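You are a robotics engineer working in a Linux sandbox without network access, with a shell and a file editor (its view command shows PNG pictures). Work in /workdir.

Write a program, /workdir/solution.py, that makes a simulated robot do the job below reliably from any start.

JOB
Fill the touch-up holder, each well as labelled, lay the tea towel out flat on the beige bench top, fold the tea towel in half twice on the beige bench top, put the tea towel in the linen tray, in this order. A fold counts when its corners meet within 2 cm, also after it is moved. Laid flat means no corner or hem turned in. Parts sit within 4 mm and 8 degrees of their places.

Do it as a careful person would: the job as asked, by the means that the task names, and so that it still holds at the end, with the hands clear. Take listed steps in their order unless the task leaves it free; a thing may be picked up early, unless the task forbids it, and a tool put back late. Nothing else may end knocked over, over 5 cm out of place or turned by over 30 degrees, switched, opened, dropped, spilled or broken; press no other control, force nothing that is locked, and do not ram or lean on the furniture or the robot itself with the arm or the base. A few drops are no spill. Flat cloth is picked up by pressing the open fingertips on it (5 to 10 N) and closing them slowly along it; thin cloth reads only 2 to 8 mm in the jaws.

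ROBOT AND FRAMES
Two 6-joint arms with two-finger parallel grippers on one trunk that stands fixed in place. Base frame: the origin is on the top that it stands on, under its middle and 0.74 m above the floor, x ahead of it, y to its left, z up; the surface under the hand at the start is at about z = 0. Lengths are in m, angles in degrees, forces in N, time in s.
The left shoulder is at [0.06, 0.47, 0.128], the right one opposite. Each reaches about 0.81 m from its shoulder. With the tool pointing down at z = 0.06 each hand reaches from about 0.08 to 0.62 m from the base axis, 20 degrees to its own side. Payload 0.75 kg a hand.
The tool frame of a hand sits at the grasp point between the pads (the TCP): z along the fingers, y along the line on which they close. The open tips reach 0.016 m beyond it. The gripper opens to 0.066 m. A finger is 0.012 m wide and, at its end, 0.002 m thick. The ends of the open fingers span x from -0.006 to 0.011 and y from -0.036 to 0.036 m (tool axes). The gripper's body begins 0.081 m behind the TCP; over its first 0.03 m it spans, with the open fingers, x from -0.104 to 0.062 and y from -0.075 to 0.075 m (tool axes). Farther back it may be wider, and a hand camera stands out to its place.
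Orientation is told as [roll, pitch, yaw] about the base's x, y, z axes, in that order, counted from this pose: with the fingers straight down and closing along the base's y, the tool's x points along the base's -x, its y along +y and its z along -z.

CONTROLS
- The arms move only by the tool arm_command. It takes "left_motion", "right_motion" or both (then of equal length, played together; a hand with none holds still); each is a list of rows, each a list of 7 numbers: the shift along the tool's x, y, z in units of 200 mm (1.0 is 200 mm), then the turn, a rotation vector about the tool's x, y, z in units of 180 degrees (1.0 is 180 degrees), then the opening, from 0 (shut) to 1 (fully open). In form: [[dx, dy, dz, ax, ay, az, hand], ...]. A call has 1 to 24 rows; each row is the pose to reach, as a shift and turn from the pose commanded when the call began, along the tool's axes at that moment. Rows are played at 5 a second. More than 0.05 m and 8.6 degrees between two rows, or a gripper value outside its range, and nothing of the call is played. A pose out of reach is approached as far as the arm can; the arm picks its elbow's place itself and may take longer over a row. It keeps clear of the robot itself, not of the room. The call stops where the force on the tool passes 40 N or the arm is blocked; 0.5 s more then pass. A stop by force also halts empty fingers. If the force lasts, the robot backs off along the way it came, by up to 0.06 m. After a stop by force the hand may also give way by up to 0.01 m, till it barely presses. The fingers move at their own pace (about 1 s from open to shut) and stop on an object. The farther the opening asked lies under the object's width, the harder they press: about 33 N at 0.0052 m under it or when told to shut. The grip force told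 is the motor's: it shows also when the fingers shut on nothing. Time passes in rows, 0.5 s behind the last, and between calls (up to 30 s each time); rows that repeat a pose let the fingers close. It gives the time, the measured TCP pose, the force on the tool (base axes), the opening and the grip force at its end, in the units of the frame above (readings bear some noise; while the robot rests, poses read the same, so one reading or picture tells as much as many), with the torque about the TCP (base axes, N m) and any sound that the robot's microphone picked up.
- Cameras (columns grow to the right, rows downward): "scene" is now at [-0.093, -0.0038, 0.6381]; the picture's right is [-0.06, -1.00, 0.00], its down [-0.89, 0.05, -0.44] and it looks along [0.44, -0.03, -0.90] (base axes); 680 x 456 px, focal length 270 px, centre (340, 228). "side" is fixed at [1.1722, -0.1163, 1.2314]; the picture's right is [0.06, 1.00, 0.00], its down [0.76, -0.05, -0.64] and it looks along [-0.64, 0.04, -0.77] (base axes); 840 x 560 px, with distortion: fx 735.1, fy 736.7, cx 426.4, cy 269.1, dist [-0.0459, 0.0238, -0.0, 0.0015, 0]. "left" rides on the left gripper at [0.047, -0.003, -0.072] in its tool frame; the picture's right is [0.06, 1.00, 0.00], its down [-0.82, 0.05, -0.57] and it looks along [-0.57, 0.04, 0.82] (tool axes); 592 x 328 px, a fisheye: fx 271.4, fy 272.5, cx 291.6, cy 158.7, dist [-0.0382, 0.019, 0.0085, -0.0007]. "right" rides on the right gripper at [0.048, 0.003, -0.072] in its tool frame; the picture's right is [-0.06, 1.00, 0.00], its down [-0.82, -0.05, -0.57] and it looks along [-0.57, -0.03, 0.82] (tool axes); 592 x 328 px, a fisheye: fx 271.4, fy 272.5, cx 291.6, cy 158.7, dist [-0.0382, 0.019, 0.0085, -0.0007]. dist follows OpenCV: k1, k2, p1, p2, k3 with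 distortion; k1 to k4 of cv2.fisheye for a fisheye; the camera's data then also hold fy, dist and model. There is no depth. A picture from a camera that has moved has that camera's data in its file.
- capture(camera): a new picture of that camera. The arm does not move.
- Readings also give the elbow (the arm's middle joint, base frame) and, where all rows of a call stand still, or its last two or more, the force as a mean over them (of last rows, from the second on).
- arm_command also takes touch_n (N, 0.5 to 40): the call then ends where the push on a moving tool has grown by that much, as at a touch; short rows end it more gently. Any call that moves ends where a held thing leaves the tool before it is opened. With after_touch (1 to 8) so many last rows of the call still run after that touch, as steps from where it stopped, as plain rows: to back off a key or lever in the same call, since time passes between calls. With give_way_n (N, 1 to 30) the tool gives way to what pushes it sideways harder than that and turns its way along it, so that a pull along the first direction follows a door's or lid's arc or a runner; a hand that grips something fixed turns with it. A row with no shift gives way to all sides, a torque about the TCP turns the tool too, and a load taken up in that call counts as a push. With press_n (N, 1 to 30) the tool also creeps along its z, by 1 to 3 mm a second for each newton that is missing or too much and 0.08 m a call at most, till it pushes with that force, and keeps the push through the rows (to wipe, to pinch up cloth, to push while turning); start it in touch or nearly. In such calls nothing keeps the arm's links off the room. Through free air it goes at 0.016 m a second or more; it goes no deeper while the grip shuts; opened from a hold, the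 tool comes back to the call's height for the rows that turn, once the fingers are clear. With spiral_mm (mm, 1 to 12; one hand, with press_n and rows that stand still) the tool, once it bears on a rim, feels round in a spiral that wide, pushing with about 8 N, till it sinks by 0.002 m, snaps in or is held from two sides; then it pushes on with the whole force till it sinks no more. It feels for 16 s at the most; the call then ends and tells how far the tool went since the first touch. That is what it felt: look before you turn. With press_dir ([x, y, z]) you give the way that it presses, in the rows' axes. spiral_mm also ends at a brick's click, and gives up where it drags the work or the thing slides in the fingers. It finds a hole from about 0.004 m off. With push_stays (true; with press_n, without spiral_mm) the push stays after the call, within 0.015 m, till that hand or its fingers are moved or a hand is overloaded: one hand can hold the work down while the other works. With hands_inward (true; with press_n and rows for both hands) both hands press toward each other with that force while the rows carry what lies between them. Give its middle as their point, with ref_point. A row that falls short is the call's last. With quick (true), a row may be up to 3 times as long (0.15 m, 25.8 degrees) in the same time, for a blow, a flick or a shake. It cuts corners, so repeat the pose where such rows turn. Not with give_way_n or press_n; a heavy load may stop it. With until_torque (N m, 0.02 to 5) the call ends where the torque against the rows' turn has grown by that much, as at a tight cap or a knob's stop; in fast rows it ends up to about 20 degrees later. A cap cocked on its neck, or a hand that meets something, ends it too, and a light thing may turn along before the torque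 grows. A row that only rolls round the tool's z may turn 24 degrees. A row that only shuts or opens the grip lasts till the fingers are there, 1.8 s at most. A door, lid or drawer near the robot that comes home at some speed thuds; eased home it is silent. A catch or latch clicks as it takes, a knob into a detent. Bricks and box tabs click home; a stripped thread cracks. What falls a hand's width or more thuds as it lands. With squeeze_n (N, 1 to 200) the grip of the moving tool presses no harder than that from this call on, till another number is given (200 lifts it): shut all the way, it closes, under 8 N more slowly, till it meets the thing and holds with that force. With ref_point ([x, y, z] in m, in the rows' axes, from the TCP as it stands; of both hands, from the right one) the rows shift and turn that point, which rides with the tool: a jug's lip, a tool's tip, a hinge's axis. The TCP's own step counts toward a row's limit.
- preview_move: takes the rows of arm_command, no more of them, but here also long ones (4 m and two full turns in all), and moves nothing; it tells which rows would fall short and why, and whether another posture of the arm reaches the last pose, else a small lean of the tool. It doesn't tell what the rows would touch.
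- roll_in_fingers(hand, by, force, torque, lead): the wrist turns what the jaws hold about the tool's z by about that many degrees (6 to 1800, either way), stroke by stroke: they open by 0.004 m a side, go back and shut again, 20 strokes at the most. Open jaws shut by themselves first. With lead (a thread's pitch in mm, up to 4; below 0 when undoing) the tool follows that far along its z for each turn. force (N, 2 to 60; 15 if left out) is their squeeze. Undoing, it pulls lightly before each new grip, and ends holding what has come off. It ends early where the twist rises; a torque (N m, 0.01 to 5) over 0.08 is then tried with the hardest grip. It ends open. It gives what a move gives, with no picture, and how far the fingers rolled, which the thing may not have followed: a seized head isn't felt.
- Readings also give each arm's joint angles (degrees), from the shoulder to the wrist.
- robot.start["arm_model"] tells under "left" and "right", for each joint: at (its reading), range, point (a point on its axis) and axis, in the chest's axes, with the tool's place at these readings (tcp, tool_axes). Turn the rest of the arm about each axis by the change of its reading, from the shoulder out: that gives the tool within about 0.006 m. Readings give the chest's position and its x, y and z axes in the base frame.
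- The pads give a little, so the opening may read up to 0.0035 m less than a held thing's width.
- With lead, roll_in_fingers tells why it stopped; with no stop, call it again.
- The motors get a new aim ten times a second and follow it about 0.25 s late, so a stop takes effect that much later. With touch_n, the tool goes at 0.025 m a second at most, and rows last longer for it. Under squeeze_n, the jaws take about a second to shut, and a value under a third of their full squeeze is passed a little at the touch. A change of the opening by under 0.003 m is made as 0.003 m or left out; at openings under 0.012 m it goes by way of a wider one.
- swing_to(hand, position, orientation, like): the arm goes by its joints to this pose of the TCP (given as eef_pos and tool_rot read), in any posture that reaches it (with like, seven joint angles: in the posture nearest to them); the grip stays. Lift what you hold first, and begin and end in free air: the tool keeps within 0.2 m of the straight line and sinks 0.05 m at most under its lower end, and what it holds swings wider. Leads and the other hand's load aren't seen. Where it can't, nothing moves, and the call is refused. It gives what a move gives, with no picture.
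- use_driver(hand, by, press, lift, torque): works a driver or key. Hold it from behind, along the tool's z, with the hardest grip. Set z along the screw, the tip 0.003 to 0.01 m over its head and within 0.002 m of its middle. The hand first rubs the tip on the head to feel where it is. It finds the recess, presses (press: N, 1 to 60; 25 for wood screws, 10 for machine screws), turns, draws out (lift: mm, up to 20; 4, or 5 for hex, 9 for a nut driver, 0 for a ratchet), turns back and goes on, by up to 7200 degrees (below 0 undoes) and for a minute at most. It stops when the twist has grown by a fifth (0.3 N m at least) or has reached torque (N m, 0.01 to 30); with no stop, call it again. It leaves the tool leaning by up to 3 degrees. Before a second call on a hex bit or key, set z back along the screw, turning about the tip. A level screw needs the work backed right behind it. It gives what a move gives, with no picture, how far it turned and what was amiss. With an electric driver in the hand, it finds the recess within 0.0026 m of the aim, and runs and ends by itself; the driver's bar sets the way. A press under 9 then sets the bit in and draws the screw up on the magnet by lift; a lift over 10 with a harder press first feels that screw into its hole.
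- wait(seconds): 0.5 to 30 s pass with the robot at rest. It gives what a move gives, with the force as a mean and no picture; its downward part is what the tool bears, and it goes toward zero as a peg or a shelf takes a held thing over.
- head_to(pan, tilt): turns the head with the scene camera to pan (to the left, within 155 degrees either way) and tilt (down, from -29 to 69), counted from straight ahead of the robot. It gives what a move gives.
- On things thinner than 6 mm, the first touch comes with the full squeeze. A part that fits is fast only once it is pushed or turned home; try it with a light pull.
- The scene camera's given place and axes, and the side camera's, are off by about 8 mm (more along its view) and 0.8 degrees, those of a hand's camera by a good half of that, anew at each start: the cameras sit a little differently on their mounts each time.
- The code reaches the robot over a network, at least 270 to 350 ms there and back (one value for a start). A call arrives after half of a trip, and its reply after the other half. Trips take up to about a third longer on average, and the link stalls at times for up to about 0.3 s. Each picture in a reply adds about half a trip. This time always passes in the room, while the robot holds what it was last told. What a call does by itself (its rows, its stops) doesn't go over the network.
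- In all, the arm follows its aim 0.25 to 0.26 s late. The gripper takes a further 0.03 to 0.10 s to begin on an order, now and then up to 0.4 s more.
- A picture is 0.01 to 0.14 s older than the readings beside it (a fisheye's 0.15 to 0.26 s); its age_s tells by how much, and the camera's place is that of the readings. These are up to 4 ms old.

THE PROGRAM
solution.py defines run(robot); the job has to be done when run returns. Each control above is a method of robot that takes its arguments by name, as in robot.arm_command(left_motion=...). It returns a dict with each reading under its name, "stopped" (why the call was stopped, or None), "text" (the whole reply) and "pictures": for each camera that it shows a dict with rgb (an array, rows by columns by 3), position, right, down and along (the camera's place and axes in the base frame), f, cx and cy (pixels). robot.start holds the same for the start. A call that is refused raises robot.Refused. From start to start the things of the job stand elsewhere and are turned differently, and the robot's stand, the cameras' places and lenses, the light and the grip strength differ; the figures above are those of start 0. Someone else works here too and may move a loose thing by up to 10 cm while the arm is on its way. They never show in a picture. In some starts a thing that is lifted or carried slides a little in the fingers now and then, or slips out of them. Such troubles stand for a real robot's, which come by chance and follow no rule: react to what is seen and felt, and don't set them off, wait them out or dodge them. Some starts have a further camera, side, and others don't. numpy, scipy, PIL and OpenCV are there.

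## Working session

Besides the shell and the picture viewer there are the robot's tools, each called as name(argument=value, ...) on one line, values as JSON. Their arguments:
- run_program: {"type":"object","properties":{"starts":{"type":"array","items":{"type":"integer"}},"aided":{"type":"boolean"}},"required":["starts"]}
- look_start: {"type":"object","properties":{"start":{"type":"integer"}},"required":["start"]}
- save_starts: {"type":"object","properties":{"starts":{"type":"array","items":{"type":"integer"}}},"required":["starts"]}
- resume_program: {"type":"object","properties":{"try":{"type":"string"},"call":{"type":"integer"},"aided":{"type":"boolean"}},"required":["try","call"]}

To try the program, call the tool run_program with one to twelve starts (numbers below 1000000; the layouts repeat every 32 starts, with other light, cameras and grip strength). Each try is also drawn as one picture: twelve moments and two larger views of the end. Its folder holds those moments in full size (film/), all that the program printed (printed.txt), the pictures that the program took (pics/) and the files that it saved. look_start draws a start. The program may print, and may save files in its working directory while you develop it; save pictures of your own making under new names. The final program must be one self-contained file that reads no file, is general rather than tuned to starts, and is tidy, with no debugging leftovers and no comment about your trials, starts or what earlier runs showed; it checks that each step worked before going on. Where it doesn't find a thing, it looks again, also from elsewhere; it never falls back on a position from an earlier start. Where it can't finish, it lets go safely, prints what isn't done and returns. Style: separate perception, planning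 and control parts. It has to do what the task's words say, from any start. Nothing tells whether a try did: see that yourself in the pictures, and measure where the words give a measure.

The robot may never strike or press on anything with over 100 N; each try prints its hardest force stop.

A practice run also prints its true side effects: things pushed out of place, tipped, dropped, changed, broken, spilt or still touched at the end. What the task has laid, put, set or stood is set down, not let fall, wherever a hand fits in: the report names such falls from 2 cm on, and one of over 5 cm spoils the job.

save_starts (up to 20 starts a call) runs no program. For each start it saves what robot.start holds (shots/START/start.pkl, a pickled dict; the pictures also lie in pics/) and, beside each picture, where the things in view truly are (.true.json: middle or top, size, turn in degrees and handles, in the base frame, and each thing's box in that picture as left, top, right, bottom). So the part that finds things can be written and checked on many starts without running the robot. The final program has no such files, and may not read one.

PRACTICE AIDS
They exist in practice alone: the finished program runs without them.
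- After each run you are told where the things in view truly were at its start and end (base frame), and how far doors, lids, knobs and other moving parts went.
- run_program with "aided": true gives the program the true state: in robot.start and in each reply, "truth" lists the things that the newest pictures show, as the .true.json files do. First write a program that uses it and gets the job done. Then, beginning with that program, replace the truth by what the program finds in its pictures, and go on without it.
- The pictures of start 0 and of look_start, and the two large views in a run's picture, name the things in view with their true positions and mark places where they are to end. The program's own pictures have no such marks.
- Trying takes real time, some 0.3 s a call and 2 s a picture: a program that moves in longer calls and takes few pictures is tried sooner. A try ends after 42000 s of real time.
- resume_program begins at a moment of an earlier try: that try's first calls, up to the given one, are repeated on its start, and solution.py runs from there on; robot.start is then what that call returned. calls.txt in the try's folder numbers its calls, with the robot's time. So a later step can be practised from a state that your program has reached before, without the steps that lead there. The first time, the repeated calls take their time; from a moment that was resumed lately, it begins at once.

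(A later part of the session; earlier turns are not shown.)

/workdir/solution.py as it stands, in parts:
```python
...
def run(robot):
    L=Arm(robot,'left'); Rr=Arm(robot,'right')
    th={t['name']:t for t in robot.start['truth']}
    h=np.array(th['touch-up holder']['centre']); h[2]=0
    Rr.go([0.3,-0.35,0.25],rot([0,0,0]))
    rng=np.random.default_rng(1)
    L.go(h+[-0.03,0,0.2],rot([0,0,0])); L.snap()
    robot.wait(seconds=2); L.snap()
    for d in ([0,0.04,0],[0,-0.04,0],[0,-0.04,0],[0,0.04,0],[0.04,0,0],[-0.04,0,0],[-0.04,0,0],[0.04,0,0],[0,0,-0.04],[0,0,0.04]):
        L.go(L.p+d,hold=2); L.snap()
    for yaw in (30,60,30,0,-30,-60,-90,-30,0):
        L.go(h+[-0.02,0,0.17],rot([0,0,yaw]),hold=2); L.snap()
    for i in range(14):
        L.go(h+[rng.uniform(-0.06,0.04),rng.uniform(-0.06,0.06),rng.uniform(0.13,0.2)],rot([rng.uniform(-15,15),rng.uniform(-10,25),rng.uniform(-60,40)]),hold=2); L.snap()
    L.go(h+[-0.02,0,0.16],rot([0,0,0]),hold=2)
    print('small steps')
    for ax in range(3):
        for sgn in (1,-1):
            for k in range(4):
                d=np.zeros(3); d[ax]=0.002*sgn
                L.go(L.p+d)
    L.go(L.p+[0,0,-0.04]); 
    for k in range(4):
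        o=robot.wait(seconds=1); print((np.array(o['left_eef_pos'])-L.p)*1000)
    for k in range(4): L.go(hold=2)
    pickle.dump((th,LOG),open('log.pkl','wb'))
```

run_program(starts=[1,3,6], aided=true)

```text
start 1: the program ran to its end; ended at 139 s after 105 calls; force stops 0; side effects: none; picture: runs/004_start1/film.png
truly, at the start (base frame, m): cleaner bottle middle [0.158, 0.025, 0.053], turned -20.0 degrees; swab tube middle [0.302, 0.436, 0.043], turned -116.0 degrees; cavity paint pot middle [0.189, 0.243, 0.03], turned -140.0 degrees; primer pot middle [0.376, 0.397, 0.03], turned -157.0 degrees; thinner bottle middle [0.1, 0.2, 0.04], turned -73.0 degrees; polish jar middle [0.222, 0.158, 0.028], turned 37.0 degrees; grease pot middle [0.351, 0.324, 0.028], turned 8.0 degrees; brush tube middle [0.161, 0.152, 0.043], turned -79.0 degrees; sanding paste pot middle [0.178, 0.322, 0.028], turned -154.0 degrees; tea towel middle [0.381, -0.07, 0.023], its own corners [[0.383, -0.117, 0.001], [0.267, -0.142, 0.011], [0.434, -0.037, 0.022], [0.501, -0.119, 0.001]], 22% lying open; beige bench top top [0.26, -0.07, 0.0], turned 90.0 degrees; tray top [0.41, -0.465, 0.004], turned 90.0 degrees; touch-up holder middle [0.475, 0.27, 0.016], turned 90.0 degrees; linen tray middle [0.41, -0.465, 0.015], turned 90.0 degrees
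truly, at the end (base frame, m): cleaner bottle middle [0.158, 0.025, 0.053], turned -20.0 degrees; swab tube middle [0.302, 0.436, 0.043], turned -116.0 degrees; cavity paint pot middle [0.189, 0.243, 0.03], turned -140.0 degrees; primer pot middle [0.376, 0.397, 0.03], turned -157.0 degrees; thinner bottle middle [0.1, 0.2, 0.04], turned -73.0 degrees; polish jar middle [0.222, 0.158, 0.028], turned 37.0 degrees; grease pot middle [0.351, 0.324, 0.028], turned 8.0 degrees; brush tube middle [0.161, 0.152, 0.043], turned -79.0 degrees; sanding paste pot middle [0.178, 0.322, 0.028], turned -154.0 degrees; tea towel middle [0.381, -0.07, 0.023], its own corners [[0.383, -0.117, 0.001], [0.267, -0.142, 0.011], [0.434, -0.037, 0.022], [0.501, -0.119, 0.001]], 22% lying open; beige bench top top [0.26, -0.07, 0.0], turned 90.0 degrees; tray top [0.41, -0.465, 0.004], turned 90.0 degrees; touch-up holder middle [0.475, 0.27, 0.016], turned 90.0 degrees; linen tray middle [0.41, -0.465, 0.015], turned 90.0 degrees
455 0.276 0.16 ] err [  0.9  -2.3 -11.5] [0.5, 1.6, -0.1] F [5.8, -2.6, 1.8] gap 0.066 0.1 stop None t 109.7 real 0.7
left cmd [0.455 0.278 0.16 ] err [  1.4  -2.6 -10.9] [0.5, 1.5, -0.1] F [6.0, -2.5, 0.0] gap 0.066 0.1 stop None t 110.8 real 0.6
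left cmd [0.455 0.276 0.16 ] err [  1.2  -0.4 -10.8] [0.5, 1.5, -0.1] F [5.5, -3.3, 0.6] gap 0.066 0.1 stop None t 111.9 real 0.6
left cmd [0.455 0.274 0.16 ] err [  0.9   0.6 -10.6] [0.5, 1.5, 0.0] F [1.3, -0.6, -1.1] gap 0.066 0.2 stop None t 113.0 real 0.6
left cmd [0.455 0.272 0.16 ] err [  0.1   1.3 -10.1] [0.5, 1.4, -0.1] F [0.9, 0.0, -1.7] gap 0.066 0.0 stop None t 114.1 real 0.6
left cmd [0.455 0.27  0.16 ] err [-0.2  1.2 -9.4] [0.4, 1.2, -0.1] F [-1.3, 0.8, -2.1] gap 0.066 0.0 stop None t 115.3 real 0.6
left cmd [0.455 0.27  0.162] err [ 0.3  0.5 -9.3] [0.3, 1.1, -0.1] F [-1.0, 1.5, -2.3] gap 0.066 0.1 stop None t 116.4 real 0.7
left cmd [0.455 0.27  0.164] err [ 0.5  0.4 -9.5] [0.3, 1.1, -0.1] F [-1.1, 0.7, -2.9] gap 0.066 0.1 stop None t 117.6 real 0.6
left cmd [0.455 0.27  0.166] err [  0.    0.2 -10.3] [0.4, 1.2, -0.1] F [-1.6, 1.2, -2.3] gap 0.066 0.1 stop None t 118.7 real 0.6
left cmd [0.455 0.27  0.168] err [  0.    0.1 -10.7] [0.4, 1.2, -0.1] F [-1.0, 0.3, -3.1] gap 0.066 0.1 stop None t 119.8 real 0.6
left cmd [0.455 0.27  0.166] err [ 0.1  0.  -8.3] [0.4, 1.2, -0.1] F [0.6, -1.2, 0.5] gap 0.066 0.0 stop None t 120.9 real 0.6
left cmd [0.455 0.27  0.164] err [ 0.2  0.  -6. ] [0.3, 1.1, -0.1] F [2.8, -0.9, 0.5] gap 0.066 0.0 stop None t 122.0 real 0.6
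left cmd [0.455 0.27  0.162] err [ 1.7 -0.7 -4.1] [0.1, 0.7, -0.1] F [3.5, -2.1, 1.8] gap 0.066 0.1 stop None t 123.1 real 0.7
left cmd [0.455 0.27  0.16 ] err [ 1.6 -0.7 -4. ] [0.1, 0.6, -0.1] F [3.4, -2.2, 0.7] gap 0.066 0.0 stop None t 124.2 real 0.6
left cmd [0.455 0.27  0.12 ] err [ 0.6 -0.1  6.6] [-0.4, -0.4, -0.1] F [0.3, 0.3, 2.0] gap 0.066 0.0 stop None t 125.5 real 0.7
[ 0.5 -0.2  4.8]
[ 0.5 -0.2  4.4]
[0.4 0.  3.9]
[0.3 0.  3.6]
left cmd [0.455 0.27  0.12 ] err [ 0.3 -0.1  3.2] [-0.3, -0.2, -0.1] F [-0.9, -0.4, 1.5] gap 0.066 0.0 stop None t 134.7 real 0.7
left cmd [0.455 0.27  0.12 ] err [ 0.3 -0.1  3. ] [-0.3, -0.2, -0.1] F [-0.8, 1.4, 1.8] gap 0.066 0.1 stop None t 136.2 real 0.8
left cmd [0.455 0.27  0.12 ] err [ 0.2 -0.1  2.8] [-0.3, -0.1, -0.1] F [-1.4, 1.2, 0.3] gap 0.066 0.1 stop None t 137.7 real 0.9
left cmd [0.455 0.27  0.12 ] err [ 0.3 -0.1  2.6] [-0.2, -0.1, -0.1] F [-1.8, -0.4, 0.2] gap 0.066 0.0 stop None t 139.2 real 0.7

start 3: the program ran to its end; ended at 130 s after 105 calls; force stops 0; side effects: none; picture: runs/004_start3/film.png
truly, at the start (base frame, m): cleaner bottle middle [0.02, 0.119, 0.053], turned 103.0 degrees; swab tube middle [0.246, 0.178, 0.043], turned -152.0 degrees; cavity paint pot middle [0.138, 0.194, 0.03], turned 89.0 degrees; primer pot middle [0.128, 0.013, 0.03], turned 33.0 degrees; thinner bottle middle [0.149, 0.367, 0.04], turned -27.0 degrees; polish jar middle [0.267, 0.046, 0.028], turned 110.0 degrees; grease pot middle [0.061, 0.225, 0.028], turned 131.0 degrees; brush tube middle [0.097, 0.32, 0.043], turned -17.0 degrees; sanding paste pot middle [0.368, 0.143, 0.028], turned -160.0 degrees; tea towel middle [0.422, -0.061, 0.026], its own corners [[0.414, -0.081, 0.001],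 [0.311, -0.14, 0.027], [0.391, 0.006, 0.001], [0.54, -0.034, 0.001]], 20% lying open; beige bench top top [0.21, -0.07, 0.0], turned 90.0 degrees; tray top [0.36, -0.465, 0.004], turned 90.0 degrees; touch-up holder middle [0.425, 0.27, 0.016], turned 90.0 degrees
truly, at the end (base frame, m): cleaner bottle middle [0.02, 0.119, 0.053], turned 103.0 degrees; swab tube middle [0.246, 0.178, 0.043], turned -152.0 degrees; cavity paint pot middle [0.138, 0.194, 0.03], turned 89.0 degrees; primer pot middle [0.128, 0.013, 0.03], turned 33.0 degrees; thinner bottle middle [0.149, 0.367, 0.04], turned -27.0 degrees; polish jar middle [0.267, 0.046, 0.028], turned 110.0 degrees; grease pot middle [0.061, 0.225, 0.028], turned 131.0 degrees; brush tube middle [0.097, 0.32, 0.043], turned -17.0 degrees; sanding paste pot middle [0.368, 0.143, 0.028], turned -160.0 degrees; tea towel middle [0.422, -0.061, 0.026], its own corners [[0.414, -0.081, 0.001], [0.311, -0.14, 0.027], [0.391, 0.006, 0.001], [0.54, -0.034, 0.001]], 20% lying open; beige bench top top [0.21, -0.07, 0.0], turned 90.0 degrees; tray top [0.36, -0.465, 0.004], turned 90.0 degrees; touch-up holder middle [0.425, 0.27, 0.016], turned 90.0 degrees; linen tray middle [0.36, -0.465, 0.015], turned 90.0 degrees
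.066 0.0 stop None t 101.2 real 0.5
left cmd [0.405 0.276 0.16 ] err [ 1.6 -3.  -7.2] [0.7, 0.9, -0.1] F [5.9, -2.9, 1.5] gap 0.066 0.0 stop None t 102.2 real 0.5
left cmd [0.405 0.278 0.16 ] err [ 1.6 -2.4 -6.8] [0.6, 0.9, -0.1] F [5.2, -4.0, 0.9] gap 0.066 0.2 stop None t 103.2 real 0.5
left cmd [0.405 0.276 0.16 ] err [ 1.4 -0.1 -6.7] [0.6, 0.9, -0.1] F [3.9, -3.1, -0.2] gap 0.066 0.1 stop None t 104.2 real 0.5
left cmd [0.405 0.274 0.16 ] err [ 0.8  1.4 -6.7] [0.6, 0.8, 0.0] F [1.8, -1.2, -1.0] gap 0.066 0.1 stop None t 105.3 real 0.5
left cmd [0.405 0.272 0.16 ] err [ 0.1  1.5 -6.3] [0.6, 0.8, 0.0] F [-0.6, 0.0, -0.4] gap 0.066 0.0 stop None t 106.3 real 0.7
left cmd [0.405 0.27  0.16 ] err [-0.9  1.8 -6.1] [0.6, 0.8, 0.0] F [-0.9, 1.8, -1.6] gap 0.066 0.1 stop None t 107.3 real 0.5
left cmd [0.405 0.27  0.162] err [-0.3  1.7 -6.6] [0.6, 0.7, 0.0] F [-2.8, 1.2, -2.2] gap 0.066 0.1 stop None t 108.4 real 0.5
left cmd [0.405 0.27  0.164] err [-0.8  1.5 -7.6] [0.6, 0.8, 0.0] F [-1.8, 0.9, -2.8] gap 0.066 0.2 stop None t 109.4 real 0.5
left cmd [0.405 0.27  0.166] err [-0.6  1.3 -7.7] [0.7, 0.8, 0.0] F [-2.4, 0.5, -2.7] gap 0.066 0.1 stop None t 110.4 real 0.5
left cmd [0.405 0.27  0.168] err [-0.2  1.2 -8. ] [0.7, 0.8, 0.0] F [-1.1, 1.9, -3.2] gap 0.066 0.1 stop None t 111.5 real 0.5
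left cmd [0.405 0.27  0.166] err [-0.1  1.1 -5.6] [0.6, 0.8, 0.0] F [1.4, -0.2, -0.3] gap 0.066 0.0 stop None t 112.5 real 0.6
left cmd [0.405 0.27  0.164] err [ 0.4  0.6 -3.5] [0.5, 0.5, 0.0] F [2.0, -0.1, 0.8] gap 0.066 0.0 stop None t 113.5 real 0.5
left cmd [0.405 0.27  0.162] err [ 1.1 -0.2 -1.5] [0.4, 0.3, 0.0] F [3.0, -1.7, 0.6] gap 0.066 0.1 stop None t 114.5 real 0.5
left cmd [0.405 0.27  0.16 ] err [ 1.7 -0.6  0. ] [0.2, 0.0, 0.0] F [4.2, -1.7, 1.6] gap 0.066 0.1 stop None t 115.6 real 0.5
left cmd [0.405 0.27  0.12 ] err [ 1.5 -0.5  8.3] [-0.3, -0.9, 0.0] F [0.7, -0.6, 2.0] gap 0.066 0.0 stop None t 116.8 real 0.6
[ 1.1 -0.3  6.7]
[ 0.9 -0.1  6.1]
[0.7 0.  5.6]
[0.6 0.1 5.5]
left cmd [0.405 0.27  0.12 ] err [0.5 0.2 5.2] [-0.1, -0.6, 0.0] F [0.2, 0.3, 0.9] gap 0.066 0.0 stop None t 125.5 real 0.7
left cmd [0.405 0.27  0.12 ] err [0.5 0.3 4.7] [-0.1, -0.6, 0.0] F [-0.2, 0.1, 1.9] gap 0.066 0.0 stop None t 127.0 real 0.8
left cmd [0.405 0.27  0.12 ] err [0.4 0.4 4.5] [-0.1, -0.5, 0.0] F [0.0, 0.7, 0.8] gap 0.066 0.1 stop None t 128.4 real 0.7
left cmd [0.405 0.27  0.12 ] err [0.4 0.4 4.3] [-0.1, -0.5, 0.0] F [-1.2, 0.8, 0.3] gap 0.066 0.0 stop None t 129.8 real 0.7

start 6: the program ran to its end; ended at 127 s after 105 calls; force stops 0; side effects: none; picture: runs/004_start6/film.png
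truly, at the start (base frame, m): cleaner bottle middle [0.166, 0.2, 0.053], turned 84.0 degrees; swab tube middle [0.026, 0.322, 0.043], turned -158.0 degrees; cavity paint pot middle [0.213, 0.382, 0.03], turned 27.0 degrees; primer pot middle [0.274, 0.161, 0.03], turned 171.0 degrees; thinner bottle middle [0.231, 0.075, 0.04], turned -110.0 degrees; polish jar middle [0.317, 0.379, 0.028], turned 93.0 degrees; grease pot middle [0.114, 0.053, 0.028], turned 139.0 degrees; brush tube middle [0.086, 0.175, 0.043], turned 164.0 degrees; sanding paste pot middle [0.102, -0.012, 0.028], turned -157.0 degrees; tea towel middle [0.348, -0.089, 0.021], its own corners [[0.335, -0.161, 0.001], [0.218, -0.16, 0.018], [0.372, -0.018, 0.001], [0.457, -0.139, 0.005]], 25% lying open; beige bench top top [0.21, -0.12, 0.0], turned 90.0 degrees; tray top [0.36, -0.515, 0.004], turned 90.0 degrees; touch-up holder middle [0.425, 0.22, 0.016], turned 90.0 degrees; linen tray middle [0.36, -0.515, 0.015], turned 90.0 degrees
truly, at the end (base frame, m): cleaner bottle middle [0.166, 0.2, 0.053], turned 84.0 degrees; swab tube middle [0.026, 0.322, 0.043], turned -158.0 degrees; cavity paint pot middle [0.213, 0.382, 0.03], turned 27.0 degrees; primer pot middle [0.274, 0.161, 0.03], turned 171.0 degrees; thinner bottle middle [0.231, 0.075, 0.04], turned -110.0 degrees; polish jar middle [0.317, 0.379, 0.028], turned 93.0 degrees; grease pot middle [0.114, 0.053, 0.028], turned 139.0 degrees; brush tube middle [0.086, 0.175, 0.043], turned 164.0 degrees; sanding paste pot middle [0.102, -0.012, 0.028], turned -157.0 degrees; tea towel middle [0.348, -0.089, 0.021], its own corners [[0.335, -0.161, 0.001], [0.218, -0.16, 0.018], [0.372, -0.018, 0.001], [0.457, -0.139, 0.005]],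 25% lying open; beige bench top top [0.21, -0.12, 0.0], turned 90.0 degrees; tray top [0.36, -0.515, 0.004], turned 90.0 degrees; touch-up holder middle [0.425, 0.22, 0.016], turned 90.0 degrees; linen tray middle [0.36, -0.515, 0.015], turned 90.0 degrees
.405 0.226 0.16 ] err [ 0.1 -2.1 -7.5] [0.3, 1.3, 0.0] F [5.9, -3.7, 1.1] gap 0.0659 0.1 stop None t 100.0 real 0.5
left cmd [0.405 0.228 0.16 ] err [ 0.3 -0.7 -8.2] [0.3, 1.2, 0.0] F [5.6, -4.3, 2.0] gap 0.0659 0.1 stop None t 101.0 real 0.5
left cmd [0.405 0.226 0.16 ] err [ 0.   1.  -8.2] [0.3, 1.2, 0.0] F [1.5, -0.7, -1.2] gap 0.0659 0.1 stop None t 102.0 real 0.6
left cmd [0.405 0.224 0.16 ] err [-0.7  1.9 -7.8] [0.3, 1.2, 0.0] F [0.3, 0.3, -1.8] gap 0.0659 0.0 stop None t 103.0 real 0.5
left cmd [0.405 0.222 0.16 ] err [-0.8  2.4 -7.2] [0.2, 1.1, 0.0] F [-1.8, 0.7, -2.2] gap 0.0659 0.1 stop None t 104.0 real 0.5
left cmd [0.405 0.22  0.16 ] err [-1.3  1.6 -4.4] [0.0, 0.8, -0.1] F [-2.7, 2.3, -2.9] gap 0.0659 0.0 stop None t 105.0 real 0.5
left cmd [0.405 0.22  0.162] err [-1.   1.3 -5.5] [-0.1, 0.7, -0.1] F [-2.5, 1.8, -2.2] gap 0.0659 0.1 stop None t 106.0 real 0.5
left cmd [0.405 0.22  0.164] err [-0.9  1.4 -5.6] [0.0, 0.8, -0.1] F [-2.0, 1.3, -2.7] gap 0.0659 0.0 stop None t 107.0 real 0.5
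left cmd [0.405 0.22  0.166] err [-1.   0.6 -5.6] [0.0, 0.8, -0.1] F [-0.9, 1.9, -2.1] gap 0.0659 0.1 stop None t 108.1 real 0.6
left cmd [0.405 0.22  0.168] err [-1.1  0.3 -6.2] [0.0, 0.8, -0.1] F [-2.4, 2.0, -3.4] gap 0.0659 0.0 stop None t 109.1 real 0.5
left cmd [0.405 0.22  0.166] err [-1.1  0.2 -3.8] [0.0, 0.8, -0.1] F [0.3, -0.7, -0.8] gap 0.0659 0.0 stop None t 110.1 real 0.5
left cmd [0.405 0.22  0.164] err [-0.6 -0.2 -1.7] [-0.1, 0.6, -0.1] F [2.2, -1.4, 0.7] gap 0.0659 0.1 stop None t 111.1 real 0.5
left cmd [0.405 0.22  0.162] err [ 0.2 -0.7  0. ] [-0.3, 0.4, -0.1] F [2.9, -2.0, 1.4] gap 0.0659 0.0 stop None t 112.1 real 0.5
left cmd [0.405 0.22  0.16 ] err [ 0.6 -1.   1. ] [-0.4, 0.2, -0.1] F [3.4, -1.7, 1.3] gap 0.0659 0.0 stop None t 113.1 real 0.5
left cmd [0.405 0.22  0.12 ] err [-0.8  0.1  9.1] [-0.9, -0.5, 0.0] F [1.9, -1.0, 1.6] gap 0.0659 0.2 stop None t 114.3 real 0.8
[-0.9  0.1  8. ]
[-1.1  0.5  6.6]
[-1.1  0.5  6.1]
[-1.2  0.5  5.9]
left cmd [0.405 0.22  0.12 ] err [-1.2  0.5  5.6] [-0.7, -0.2, 0.0] F [-1.1, 0.9, 1.3] gap 0.0659 0.1 stop None t 123.0 real 0.7
left cmd [0.405 0.22  0.12 ] err [-1.2  0.5  5.4] [-0.7, -0.2, 0.0] F [1.0, 0.1, 1.0] gap 0.0659 0.1 stop None t 124.4 real 0.7
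left cmd [0.405 0.22  0.12 ] err [-1.2  0.5  5.2] [-0.6, -0.2, 0.0] F [-1.1, 0.7, 1.0] gap 0.0659 0.1 stop None t 125.8 real 0.7
left cmd [0.405 0.22  0.12 ] err [-1.2  0.5  5. ] [-0.6, -0.2, 0.0] F [-0.3, 0.4, 1.2] gap 0.0659 0.1 stop None t 127.2 real 0.7
```

```bash
cd /workdir; cat > dev/cam.py <<'E'
import numpy as np, cv2
from scipy.spatial.transform import Rotation as Rot
class Cam:
    def __init__(s,p):
        s.rgb=p.get('rgb'); s.pos=np.array(p['position'],float)
        R=np.array([p['right'],p['down'],p['along']],float).T
        u,_,v=np.linalg.svd(R); s.R=u@v
        s.f=np.array([p['f'],p.get('fy',p['f'])]); s.c=np.array([p['cx'],p['cy']])
        s.k=np.array(p['dist']) if p.get('model')=='fisheye' else None
    def pix(s,q):
        q=np.asarray(q,float)
        if s.k is None: return q[...,:2]/q[...,2:]*s.f+s.c
        r=np.maximum(np.hypot(q[...,0],q[...,1]),1e-9); t=np.arctan2(r,q[...,2]); t2=t*t
        d=t*(1+t2*(s.k[0]+t2*(s.k[1]+t2*(s.k[2]+t2*s.k[3]))))
        return q[...,:2]*(d/r)[...,None]*s.f+s.c
    def project(s,P): return s.pix((np.asarray(P,float)-s.pos)@s.R)
    def cray(s,uv):
        m=(np.asarray(uv,float)-s.c)/s.f
        if s.k is None: q=np.concatenate([m,np.ones_like(m[...,:1])],-1); return q/np.linalg.norm(q,axis=-1,keepdims=True)
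        d=np.maximum(np.linalg.norm(m,axis=-1),1e-9); t=d.copy()
        for _ in range(8):
            t2=t*t; t=d/(1+t2*(s.k[0]+t2*(s.k[1]+t2*(s.k[2]+t2*s.k[3]))))
        return np.concatenate([m*(np.sin(t)/d)[...,None],np.cos(t)[...,None]],-1)
    def ray(s,uv): return s.cray(uv)@s.R.T
    def onplane(s,uv,z):
        r=s.ray(uv); return s.pos+r*((z-s.pos[2])/r[...,2])[...,None]
    def rectify(s,x0,x1,y0,y1,z,res):
        X,Y=np.meshgrid(np.arange(x0,x1,res),np.arange(y0,y1,res),indexing='ij')
        uv=s.project(np.stack([X,Y,X*0+z],-1)).astype(np.float32)
        return cv2.remap(s.rgb,uv[...,0],uv[...,1],cv2.INTER_CUBIC)
E
cat > tmp/t1.py <<'E'
import sys; sys.path.insert(0,'/workdir/dev')
from cam import *; import pickle
ims=[]
for s in (1,3,6):
    th,LOG=pickle.load(open(f'runs/004_start{s}/log.pkl','rb'))
    h=th['touch-up holder']['centre']
    c=Cam(LOG[0]['cap']['pictures']['left'])
    im=c.rectify(h[0]-0.125,h[0]+0.125,h[1]-0.125,h[1]+0.125,0.032,0.0005)[...,::-1].copy()
    cv2.rectangle(im,(250-180,250-188),(250+180,250+188),(0,255,0),1)
    ims.append(im)
cv2.imwrite('tmp/a.png',np.hstack(ims))
E
python3 tmp/t1.py
```

```text
Traceback (most recent call last):
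  File "/workdir/tmp/t1.py", line 11, in <module>
    cv2.imwrite('tmp/a.png',np.hstack(ims))
                            ~~~~~~~~~^^^^^
ValueError: all the input array dimensions except for the concatenation axis must match exactly, but along dimension 0, the array at index 0 has size 500 and the array at index 1 has size 501
```

View /workdir/tmp/a.png

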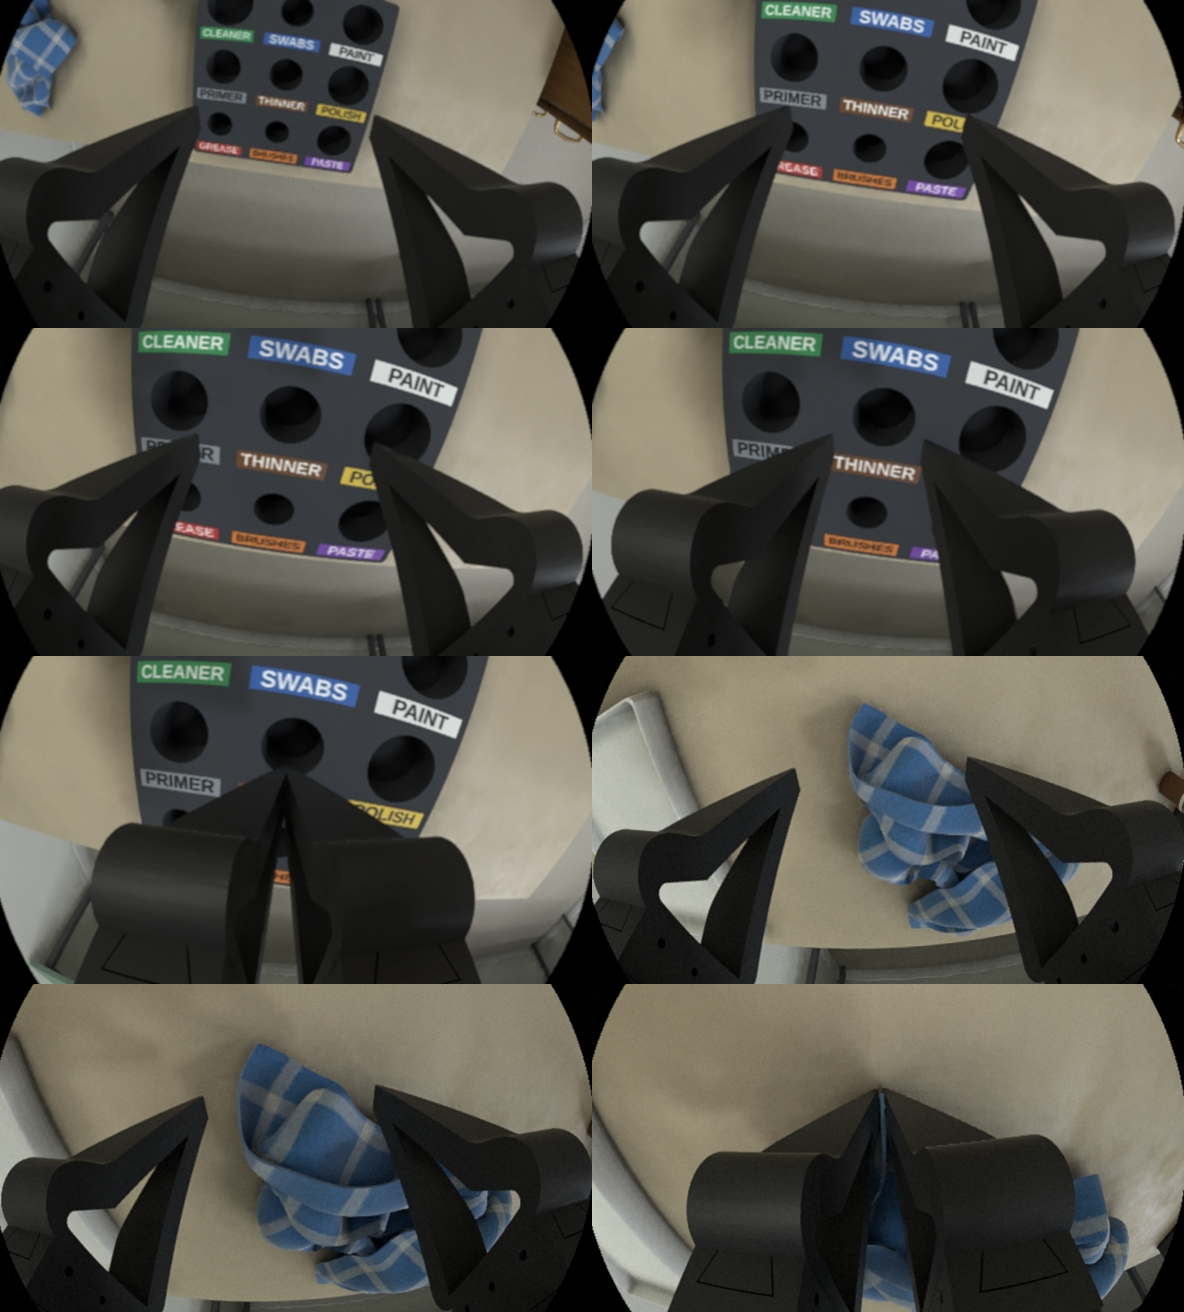

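```bash
cd /workdir; sed -i 's/np.arange(x0,x1,res),np.arange(y0,y1,res)/x0+res*np.arange(round((x1-x0)\/res)),y0+res*np.arange(round((y1-y0)\/res))/' dev/cam.py; python3 tmp/t1.py && echo ok
```

```text
ok
```

View /workdir/tmp/a.png

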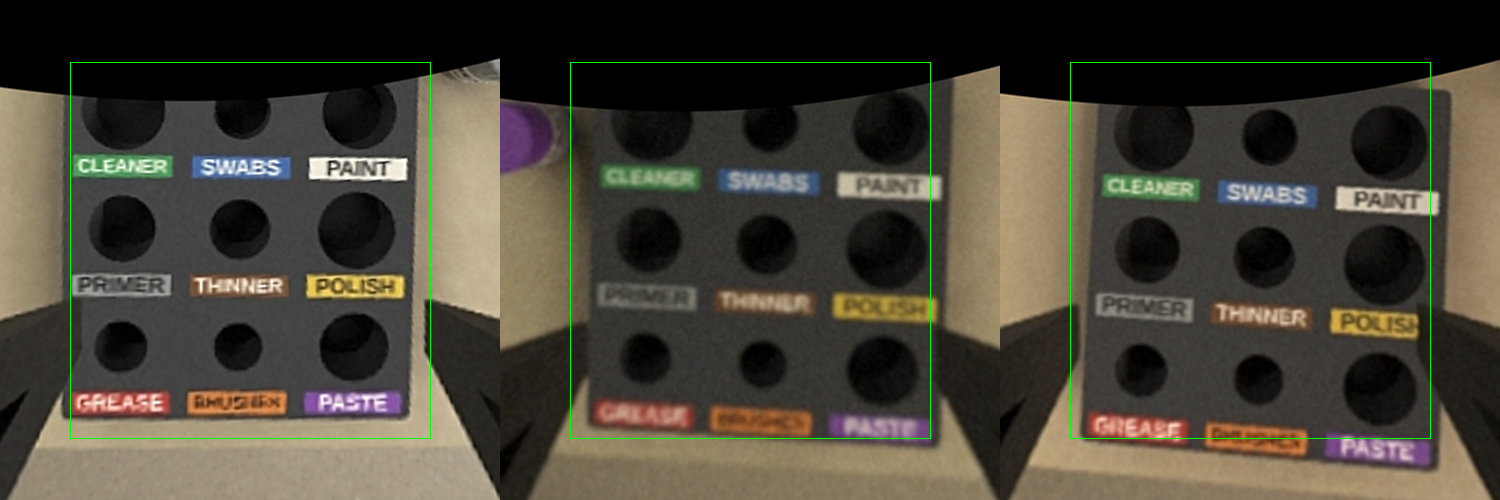

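```bash
cd /workdir; cat > tmp/t2.py <<'E'
import sys; sys.path.insert(0,'/workdir/dev')
from cam import *; import pickle
from scipy.optimize import least_squares
from scipy.ndimage import map_coordinates, gaussian_filter1d
np.set_printoptions(suppress=True,precision=2,linewidth=200)
DIA=np.array([40,27,36,32,29,38,25,23,34])/1000
M=dict(wx=-0.007,lx=0.0255,lw=0.025,lh=0.0058,cl=0.001)
def edges(M):
    P=[];N=[];K=[]
    for i in range(9):
        r,c=divmod(i,3); w=np.array([M['wx']+(r-1)*0.06,(c-1)*0.06]); l=np.array([M['lx']+(r-1)*0.06,(c-1)*0.06])
        for a in np.arange(24)*np.pi/12:
            n=np.array([np.cos(a),np.sin(a)]); P.append(w+n*(DIA[i]/2+M['cl'])); N.append(n); K.append((0,i))
        for t in np.linspace(-0.85,0.85,8):
            for sg in (1,-1): P.append(l+[sg*M['lh'],t*M['lw']]); N.append([-sg,0]); K.append((1,i))
        for t in (-0.5,0,0.5):
            for sg in (1,-1): P.append(l+[t*M['lh'],sg*M['lw']]); N.append([0,-sg]); K.append((1,i))
    P=np.c_[np.array(P),np.full(len(P),0.032)]; N=np.c_[np.array(N),np.zeros(len(N))]
    return P,N,np.array(K)
def template(res):
    x=-0.094+res*np.arange(round(0.188/res)); y=-0.09+res*np.arange(round(0.18/res)); X,Y=np.meshgrid(x,y,indexing='ij')
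    T=np.full(X.shape+(3,),60.,np.float32)
    col=[(70,160,90),(70,110,180),(200,200,190),(110,110,110),(140,95,70),(190,160,60),(190,70,70),(170,100,40),(130,70,170)]
    for i in range(9):
        r,c=divmod(i,3)
        T[np.hypot(X-M['wx']-(r-1)*0.06,Y-(c-1)*0.06)<DIA[i]/2+0.001]=12
        T[(abs(X-M['lx']-(r-1)*0.06)<M['lh'])&(abs(Y-(c-1)*0.06)<M['lw'])]=col[i]
    return T
def fingermask(c):
    g=cv2.GaussianBlur(c.rgb.max(2),(0,0),1.5)
    m=np.zeros(g.shape,np.uint8)
    cv2.fillPoly(m,[np.array([[205,95],[210,125],[150,328],[0,328],[0,150],[80,148]]),np.array([[365,105],[362,135],[420,328],[592,328],[592,175],[490,165]])],1)
    m[:3]=1; m[-3:]=1
    return m
def fit(c,h):
    # h holder origin
    T=template(0.002)
    best=None
    I=np.sqrt(c.rectify(h[0]-0.134,h[0]+0.134,h[1]-0.13,h[1]+0.13,0.032,0.002).astype(np.float32))
    for a in np.arange(-6,6.1,2):
        Tr=cv2.warpAffine(np.sqrt(T),cv2.getRotationMatrix2D((45,47),a,1),(90,94),borderMode=cv2.BORDER_REPLICATE)
        r=cv2.matchTemplate(I,Tr[25:],cv2.TM_CCOEFF_NORMED)[25:]; _,v,_,loc=cv2.minMaxLoc(r)
        if best is None or v>best[0]: best=(v,a,loc)
    v,a,loc=best
    d=np.array([loc[1]*0.002-0.04,loc[0]*0.002-0.04,0])
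    Rz=Rot.from_euler('z',-a,degrees=True).as_matrix()
    pos0,R0=c.pos.copy(),c.R.copy()
    c.pos=h+Rz@(c.pos-h-d); c.R=Rz@c.R
    P,N,K=edges(M); P=P+h
    g=np.sqrt(cv2.GaussianBlur(c.rgb.astype(np.float32),(0,0),0.6).max(2)); fm=fingermask(c)
    for w in (0.006,0.004,0.003,0.002,0.002):
        s=np.linspace(-w,w,33)
        uv=c.project(P[:,None]+s[None,:,None]*N[:,None])
        val=map_coordinates(g,[uv[...,1],uv[...,0]],order=1); bad=map_coordinates(fm,[uv[...,1],uv[...,0]],order=0,cval=1).max(1)>0
        dv=gaussian_filter1d(val,1.5,axis=1,order=1,mode='nearest')
        j=dv[:,1:-1].argmax(1)+1; ii=np.arange(len(j)); a,b,cc=dv[ii,j-1],dv[ii,j],dv[ii,j+1]
        off=(s[j]+(s[1]-s[0])*np.clip(0.5*(a-cc)/(a-2*b+cc-1e-9),-1,1))
        ok=~bad&(j>1)&(j<31)&(b/(s[1]-s[0])>300)
        rays=c.cray(c.project(P+off[:,None]*N))
        pos1,R1=c.pos.copy(),c.R.copy()
        def res(x,P=P):
            R=Rot.from_rotvec(x[3:]).as_matrix()@R1; r=rays[ok]@R.T; p=pos1+x[:3]
            q=p+r*((0.032-p[2])/r[:,2])[:,None]
            return ((q-P[ok])*N[ok]).sum(1)*1000
        x=least_squares(res,np.zeros(6),loss='cauchy',f_scale=max(0.3,w*150),x_scale=[.001]*3+[.01]*3).x
        c.pos=pos1+x[:3]; c.R=Rot.from_rotvec(x[3:]).as_matrix()@R1
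    return v,res(x),K[ok],N[ok],P[ok]-h,pos0,R0
if __name__=='__main__':
  out={}; A=[]
  for s in (1,3,6):
    th,LOG=pickle.load(open(f'runs/004_start{s}/log.pkl','rb'))
    h=np.array(th['touch-up holder']['centre']); h[2]=0
    out[s]=[]
    for i,l in enumerate(LOG):
        c=Cam(l['cap']['pictures']['left'])
        v,r,K,N,P,pos0,R0=fit(c,h)
        dR=c.R@R0.T
        tcp=np.array(l['o']['left_eef_pos'])
        tt=c.pos+dR@(tcp-pos0)
        if s==1 or i%4==0: print(s,i,'%.2f n %d inl %.2f'%(v,len(r),np.mean(abs(r)<0.6)),'dtcp',(tt-tcp)*1000,'drot',Rot.from_matrix(dR).as_rotvec(degrees=True),np.array(l['o']['left_joint angles']))
        out[s].append((c.pos,c.R,pos0,R0,l['o'],np.mean(abs(r)<0.6),len(r)))
        if np.mean(abs(r)<0.6)>0.7: A.append(np.c_[r,K,N[:,:2]])
  pickle.dump(out,open('tmp/cal.pkl','wb'))
  A=np.vstack(A); A=A[abs(A[:,0])<1.5]
  for k in (0,1):
    for i in range(9):
        a=A[(A[:,1]==k)&(A[:,2]==i)]
        X=np.c_[a[:,3:5],np.ones(len(a))] if k==0 else np.c_[a[:,3:5],abs(a[:,3:5])]
        print(k,i,np.linalg.lstsq(X,a[:,0],rcond=None)[0],len(a))
E
python3 tmp/t2.py
```

```text
1 0 0.81 n 313 inl 0.46 dtcp [4.94 1.04 4.69] drot [ 1.25 -0.31  0.91] [27.3 14.2  0.  76.2  0.3 89.9 27. ]
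1 1 0.80 n 322 inl 0.48 dtcp [ 4.45 -1.05  4.27] drot [ 1.9  -0.55  0.98] [27.3 14.2  0.  76.2  0.3 89.9 27. ]
1 2 0.76 n 285 inl 0.51 dtcp [4.16 1.88 3.67] drot [ 1.16 -0.53  0.73] [22.7 13.   0.  80.   0.3 88.5 22.6]
1 3 0.80 n 315 inl 0.49 dtcp [4.85 1.09 4.98] drot [ 1.24 -0.36  0.83] [27.3 14.3  0.  76.   0.2 89.5 27.4]
1 4 0.77 n 310 inl 0.47 dtcp [ 4.58 -0.15  4.63] drot [ 1.3  -0.48  1.01] [31.8 18.5  0.  70.   0.1 91.3 31.8]
1 5 0.80 n 311 inl 0.48 dtcp [ 4.64 -0.31  4.33] drot [ 1.72 -0.39  0.87] [27.6 16.5  0.  75.3  0.1 89.9 27.7]
1 6 0.46 n 256 inl 0.51 dtcp [-10.   -0.1   5.2] drot [ 1.57 -3.73  1.05] [25.3 22.   0.  64.7  0.2 93.2 25.4]
1 7 0.80 n 305 inl 0.51 dtcp [ 4.33 -0.39  4.15] drot [ 1.68 -0.51  0.93] [27.2 16.3  0.  75.6  0.1 89.7 27.3]
1 8 0.78 n 384 inl 0.43 dtcp [-2.95  2.42  4.83] drot [ 0.75 -2.14  0.82] [30.   9.4  0.  85.1  0.1 87.  30. ]
1 9 0.80 n 322 inl 0.46 dtcp [ 4.41 -0.34  4.51] drot [ 1.59 -0.48  0.96] [27.6 14.5  0.  75.9  0.1 89.4 27.6]
1 10 0.77 n 307 inl 0.51 dtcp [-6.54  0.57  4.04] drot [ 1.21 -3.08  0.59] [27.6 14.9  0.  82.   0.1 82.6 27.6]
1 11 0.80 n 307 inl 0.52 dtcp [4.27 0.61 4.11] drot [ 1.27 -0.57  0.87] [27.5 15.   0.  76.3  0.1 89.3 27.5]
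1 12 0.61 n 306 inl 0.50 dtcp [-6.5  -1.57  4.68] drot [ 1.77 -2.76  0.46] [26.9 16.3  0.  78.3  0.3 84.6 56.5]
1 13 0.53 n 309 inl 0.44 dtcp [-2.95 -1.28  5.96] drot [ 1.05 -1.67  0.83] [26.9 16.6  0.  78.3  0.3 84.7 86.5]
1 14 0.61 n 305 inl 0.53 dtcp [-7.07 -0.97  4.27] drot [ 1.54 -2.94  0.37] [26.8 16.7  0.  78.3  0.2 84.7 56.7]
1 15 0.79 n 276 inl 0.54 dtcp [4.3  0.27 3.98] drot [ 1.4  -0.43  0.77] [26.8 16.7  0.  78.3  0.2 84.8 26.7]
1 16 0.61 n 287 inl 0.56 dtcp [-2.31  0.96  4.13] drot [ 1.26 -1.78  0.95] [26.8 16.7  0.  78.3  0.3 84.7 -3.1]
1 17 0.49 n 309 inl 0.58 dtcp [-0.4   0.63  4.17] drot [ 1.33 -1.59  0.8 ] [ 26.8  16.8   0.   78.3   0.1  84.7 -33.2]
1 18 0.38 n 271 inl 0.48 dtcp [ 1.48 -1.05  6.57] drot [ 1.98 -1.56  0.74] [ 26.8  16.8   0.   78.3   0.1  84.8 -63.1]
1 19 0.61 n 276 inl 0.61 dtcp [-1.41  0.44  4.12] drot [ 1.56 -1.37  0.86] [26.8 16.9  0.  78.1  0.1 84.9 -3.6]
1 20 0.79 n 279 inl 0.56 dtcp [4.08 0.5  4.18] drot [ 1.3  -0.47  0.73] [26.8 16.9  0.  78.1  0.1 84.9 26.7]
1 21 0.65 n 228 inl 0.56 dtcp [ 4.37 -1.07  5.59] drot [ 1.19 -0.8   0.43] [ 25.8  16.9   0.   84.3 -12.7  81.2  10.1]
1 22 0.76 n 273 inl 0.55 dtcp [ 3.48  0.58 -0.63] drot [ 2.34 -0.07  1.04] [ 18.8  36.2   0.   49.7  18.1 106.2  17.3]
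1 23 0.75 n 282 inl 0.56 dtcp [3.7  1.15 3.9 ] drot [ 1.22 -0.48  0.33] [22.3 11.3  0.  92.1  1.5 72.6  2.4]
1 24 0.71 n 320 inl 0.49 dtcp [-7.61 -0.2   2.51] drot [ 1.59 -2.78  0.53] [26.9 13.4  0.  81.4  9.4 82.1 64.1]
1 25 0.33 n 166 inl 0.56 dtcp [-0.66  1.82  2.18] drot [ 0.45 -1.16  0.24] [21.1 19.3  0.  75.4  0.4 77.7 57.5]
1 26 0.71 n 342 inl 0.49 dtcp [-2.4  -0.79  5.92] drot [ 1.32 -1.78  1.1 ] [ 28.5  34.8   0.   49.7   6.1 108.   60.7]
1 27 0.72 n 310 inl 0.55 dtcp [-5.72  2.78  1.29] drot [ 1.06 -2.01  0.58] [20.3 11.4  0.  91.7 18.3 78.4 43. ]
1 28 0.79 n 331 inl 0.46 dtcp [-5.33 -1.21  4.43] drot [ 1.91 -2.48  1.01] [ 26.5  28.    0.   57.5   5.5 100.1  42.8]
1 29 0.68 n 245 inl 0.55 dtcp [ 4.74 -2.15  5.95] drot [ 1.73 -0.47  0.67] [27.4 13.6  0.  84.  -7.9 88.  48.5]
1 30 0.76 n 337 inl 0.47 dtcp [-5.66 -2.94  4.05] drot [ 1.92 -3.5   0.87] [ 34.7  38.    0.   42.7  -3.2 122.1  19.1]
1 31 0.71 n 323 inl 0.45 dtcp [-2.08 -0.77  6.01] drot [ 0.93 -2.77  1.04] [ 36.2  38.2   0.   45.   -5.7 116.6   1.9]
1 32 0.71 n 273 inl 0.51 dtcp [ 4.6  -0.74  6.42] drot [ 0.75 -1.08  0.65] [ 33.   13.7   0.   83.1 -14.3  85.7  22.3]
1 33 0.62 n 291 inl 0.54 dtcp [-8.6  -1.75  2.86] drot [ 2.76 -2.43  0.64] [17.5 24.6  0.  68.1 19.7 85.2 49.4]
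1 34 0.78 n 333 inl 0.49 dtcp [-1.07 -1.07  6.5 ] drot [ 2.81 -1.82  1.37] [ 18.4  37.2   0.   45.9   2.  115.1 -18.5]
3 0 0.87 n 340 inl 0.34 dtcp [-1.81 -2.47  0.64] drot [-2.19 -0.46  1.84] [30.5  7.3  0.  87.3 -0.1 86.3 30.6]
3 4 0.84 n 327 inl 0.31 dtcp [-3.11 -2.96 -0.15] drot [-2.16 -0.61  1.49] [35.6  9.7  0.  82.8 -0.1 87.4 35.6]
3 8 0.87 n 393 inl 0.29 dtcp [-6.48 -4.21  3.13] drot [-2.02 -0.99  1.9 ] [34.   1.   0.  95.4 -0.1 84.6 34.1]
3 12 0.77 n 317 inl 0.34 dtcp [-0.01 -5.43  1.47] drot [-1.8   0.05  1.85] [30.3  7.8  0.  90.2 -0.2 81.3 59.9]
3 16 0.73 n 314 inl 0.32 dtcp [-1.36  1.52  0.44] drot [-3.16 -0.02  1.55] [30.3  7.9  0.  90.6 -0.4 80.9  0. ]
3 20 0.87 n 318 inl 0.37 dtcp [-1.67 -2.57  0.45] drot [-2.34 -0.38  1.69] [30.3  8.   0.  90.5 -0.2 81.2 30.1]
3 24 0.79 n 355 inl 0.31 dtcp [-8.17 -3.75  4.38] drot [-2.32 -1.63  1.75] [30.6  4.6  0.  93.4  8.7 78.3 67.5]
3 28 0.85 n 331 inl 0.40 dtcp [ 0.93 -3.27  1.82] drot [-1.82  0.45  2.03] [29.7 17.6  0.  73.8  5.1 94.1 45.2]
3 32 0.83 n 318 inl 0.35 dtcp [-2.78 -1.25 -0.41] drot [-2.88 -0.34  1.49] [ 37.2   5.2   0.   94.  -14.6  83.7  27.3]
6 0 0.83 n 337 inl 0.43 dtcp [ 0.88 -0.85  3.9 ] drot [-2.65  2.77  2.78] [36.7 13.   0.  79.6  0.2 88.6 36.8]
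6 4 0.77 n 333 inl 0.37 dtcp [-7.96  2.41  3.28] drot [-3.3   0.99  2.57] [40.8 15.9  0.  73.3  0.4 90.5 40.8]
6 8 0.83 n 395 inl 0.37 dtcp [-8.37  0.99  3.89] drot [-3.13  1.1   2.77] [40.   6.3  0.  88.7  0.4 86.1 40. ]
6 12 0.79 n 317 inl 0.37 dtcp [-1.2  -0.98  4.1 ] drot [-2.9   2.62  3.16] [35.9 12.6  0.  83.3  0.4 83.  65.5]
6 16 0.78 n 294 inl 0.47 dtcp [1.54 3.19 2.36] drot [-3.69  2.51  2.71] [35.8 12.9  0.  83.6  0.4 83.   5.7]
6 20 0.81 n 319 inl 0.46 dtcp [-0.31  0.52  2.49] drot [-2.95  2.34  3.03] [35.7 13.1  0.  83.4  0.5 83.  35.4]
6 24 0.81 n 329 inl 0.36 dtcp [-10.7    1.99   4.86] drot [-3.76  0.32  2.52] [36.4  9.4  0.  86.5  8.8 79.  73.5]
6 28 0.80 n 363 inl 0.39 dtcp [-6.31  0.27  5.38] drot [-2.72  1.    2.36] [34.7 23.5  0.  64.1  6.7 97.2 50.8]
6 32 0.79 n 337 inl 0.41 dtcp [-8.12  2.04  0.9 ] drot [-3.31  1.14  2.66] [ 42.4  10.8   0.   86.7 -13.7  86.7  32. ]Traceback (most recent call last):
  File "/workdir/tmp/t2.py", line 84, in <module>
    A=np.vstack(A); A=A[abs(A[:,0])<1.5]
    return _nx.concatenate(arrs, 0, dtype=dtype, casting=casting)
           ~~~~~~~~~~~~~~~^^^^^^^^^^^^^^^^^^^^^^^^^^^^^^^^^^^^^^^
ValueError: need at least one array to concatenate
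```

```bash
cd /workdir; cat > tmp/t3.py <<'E'
import sys; sys.path.insert(0,'/workdir/dev'); sys.path.insert(0,'/workdir/tmp')
from t2 import *
ims=[]
th,LOG=pickle.load(open(f'runs/004_start1/log.pkl','rb'))
h=np.array(th['touch-up holder']['centre']); h[2]=0
for i in (8,10):
    c=Cam(LOG[i]['cap']['pictures']['left'])
    v,r,K,N,P,pos0,R0=fit(c,h)
    im=c.rectify(h[0]-0.1,h[0]+0.1,h[1]-0.1,h[1]+0.1,0.032,0.00028)[...,::-1]
    im=(255*(im/255.)**0.6).astype(np.uint8).copy()
    for p,n,rr in zip(P,N,r):
        cv2.circle(im,(int((p[1]+0.1)/0.00028),int((p[0]+0.1)/0.00028)),1,(0,255,0),-1)
        p=p+n*rr/1000
        cv2.circle(im,(int((p[1]+0.1)/0.00028),int((p[0]+0.1)/0.00028)),1,(0,0,255),-1)
    ims.append(im)
cv2.imwrite('tmp/a.png',np.hstack(ims))
E
python3 tmp/t3.py
```

```text
(no output)
```

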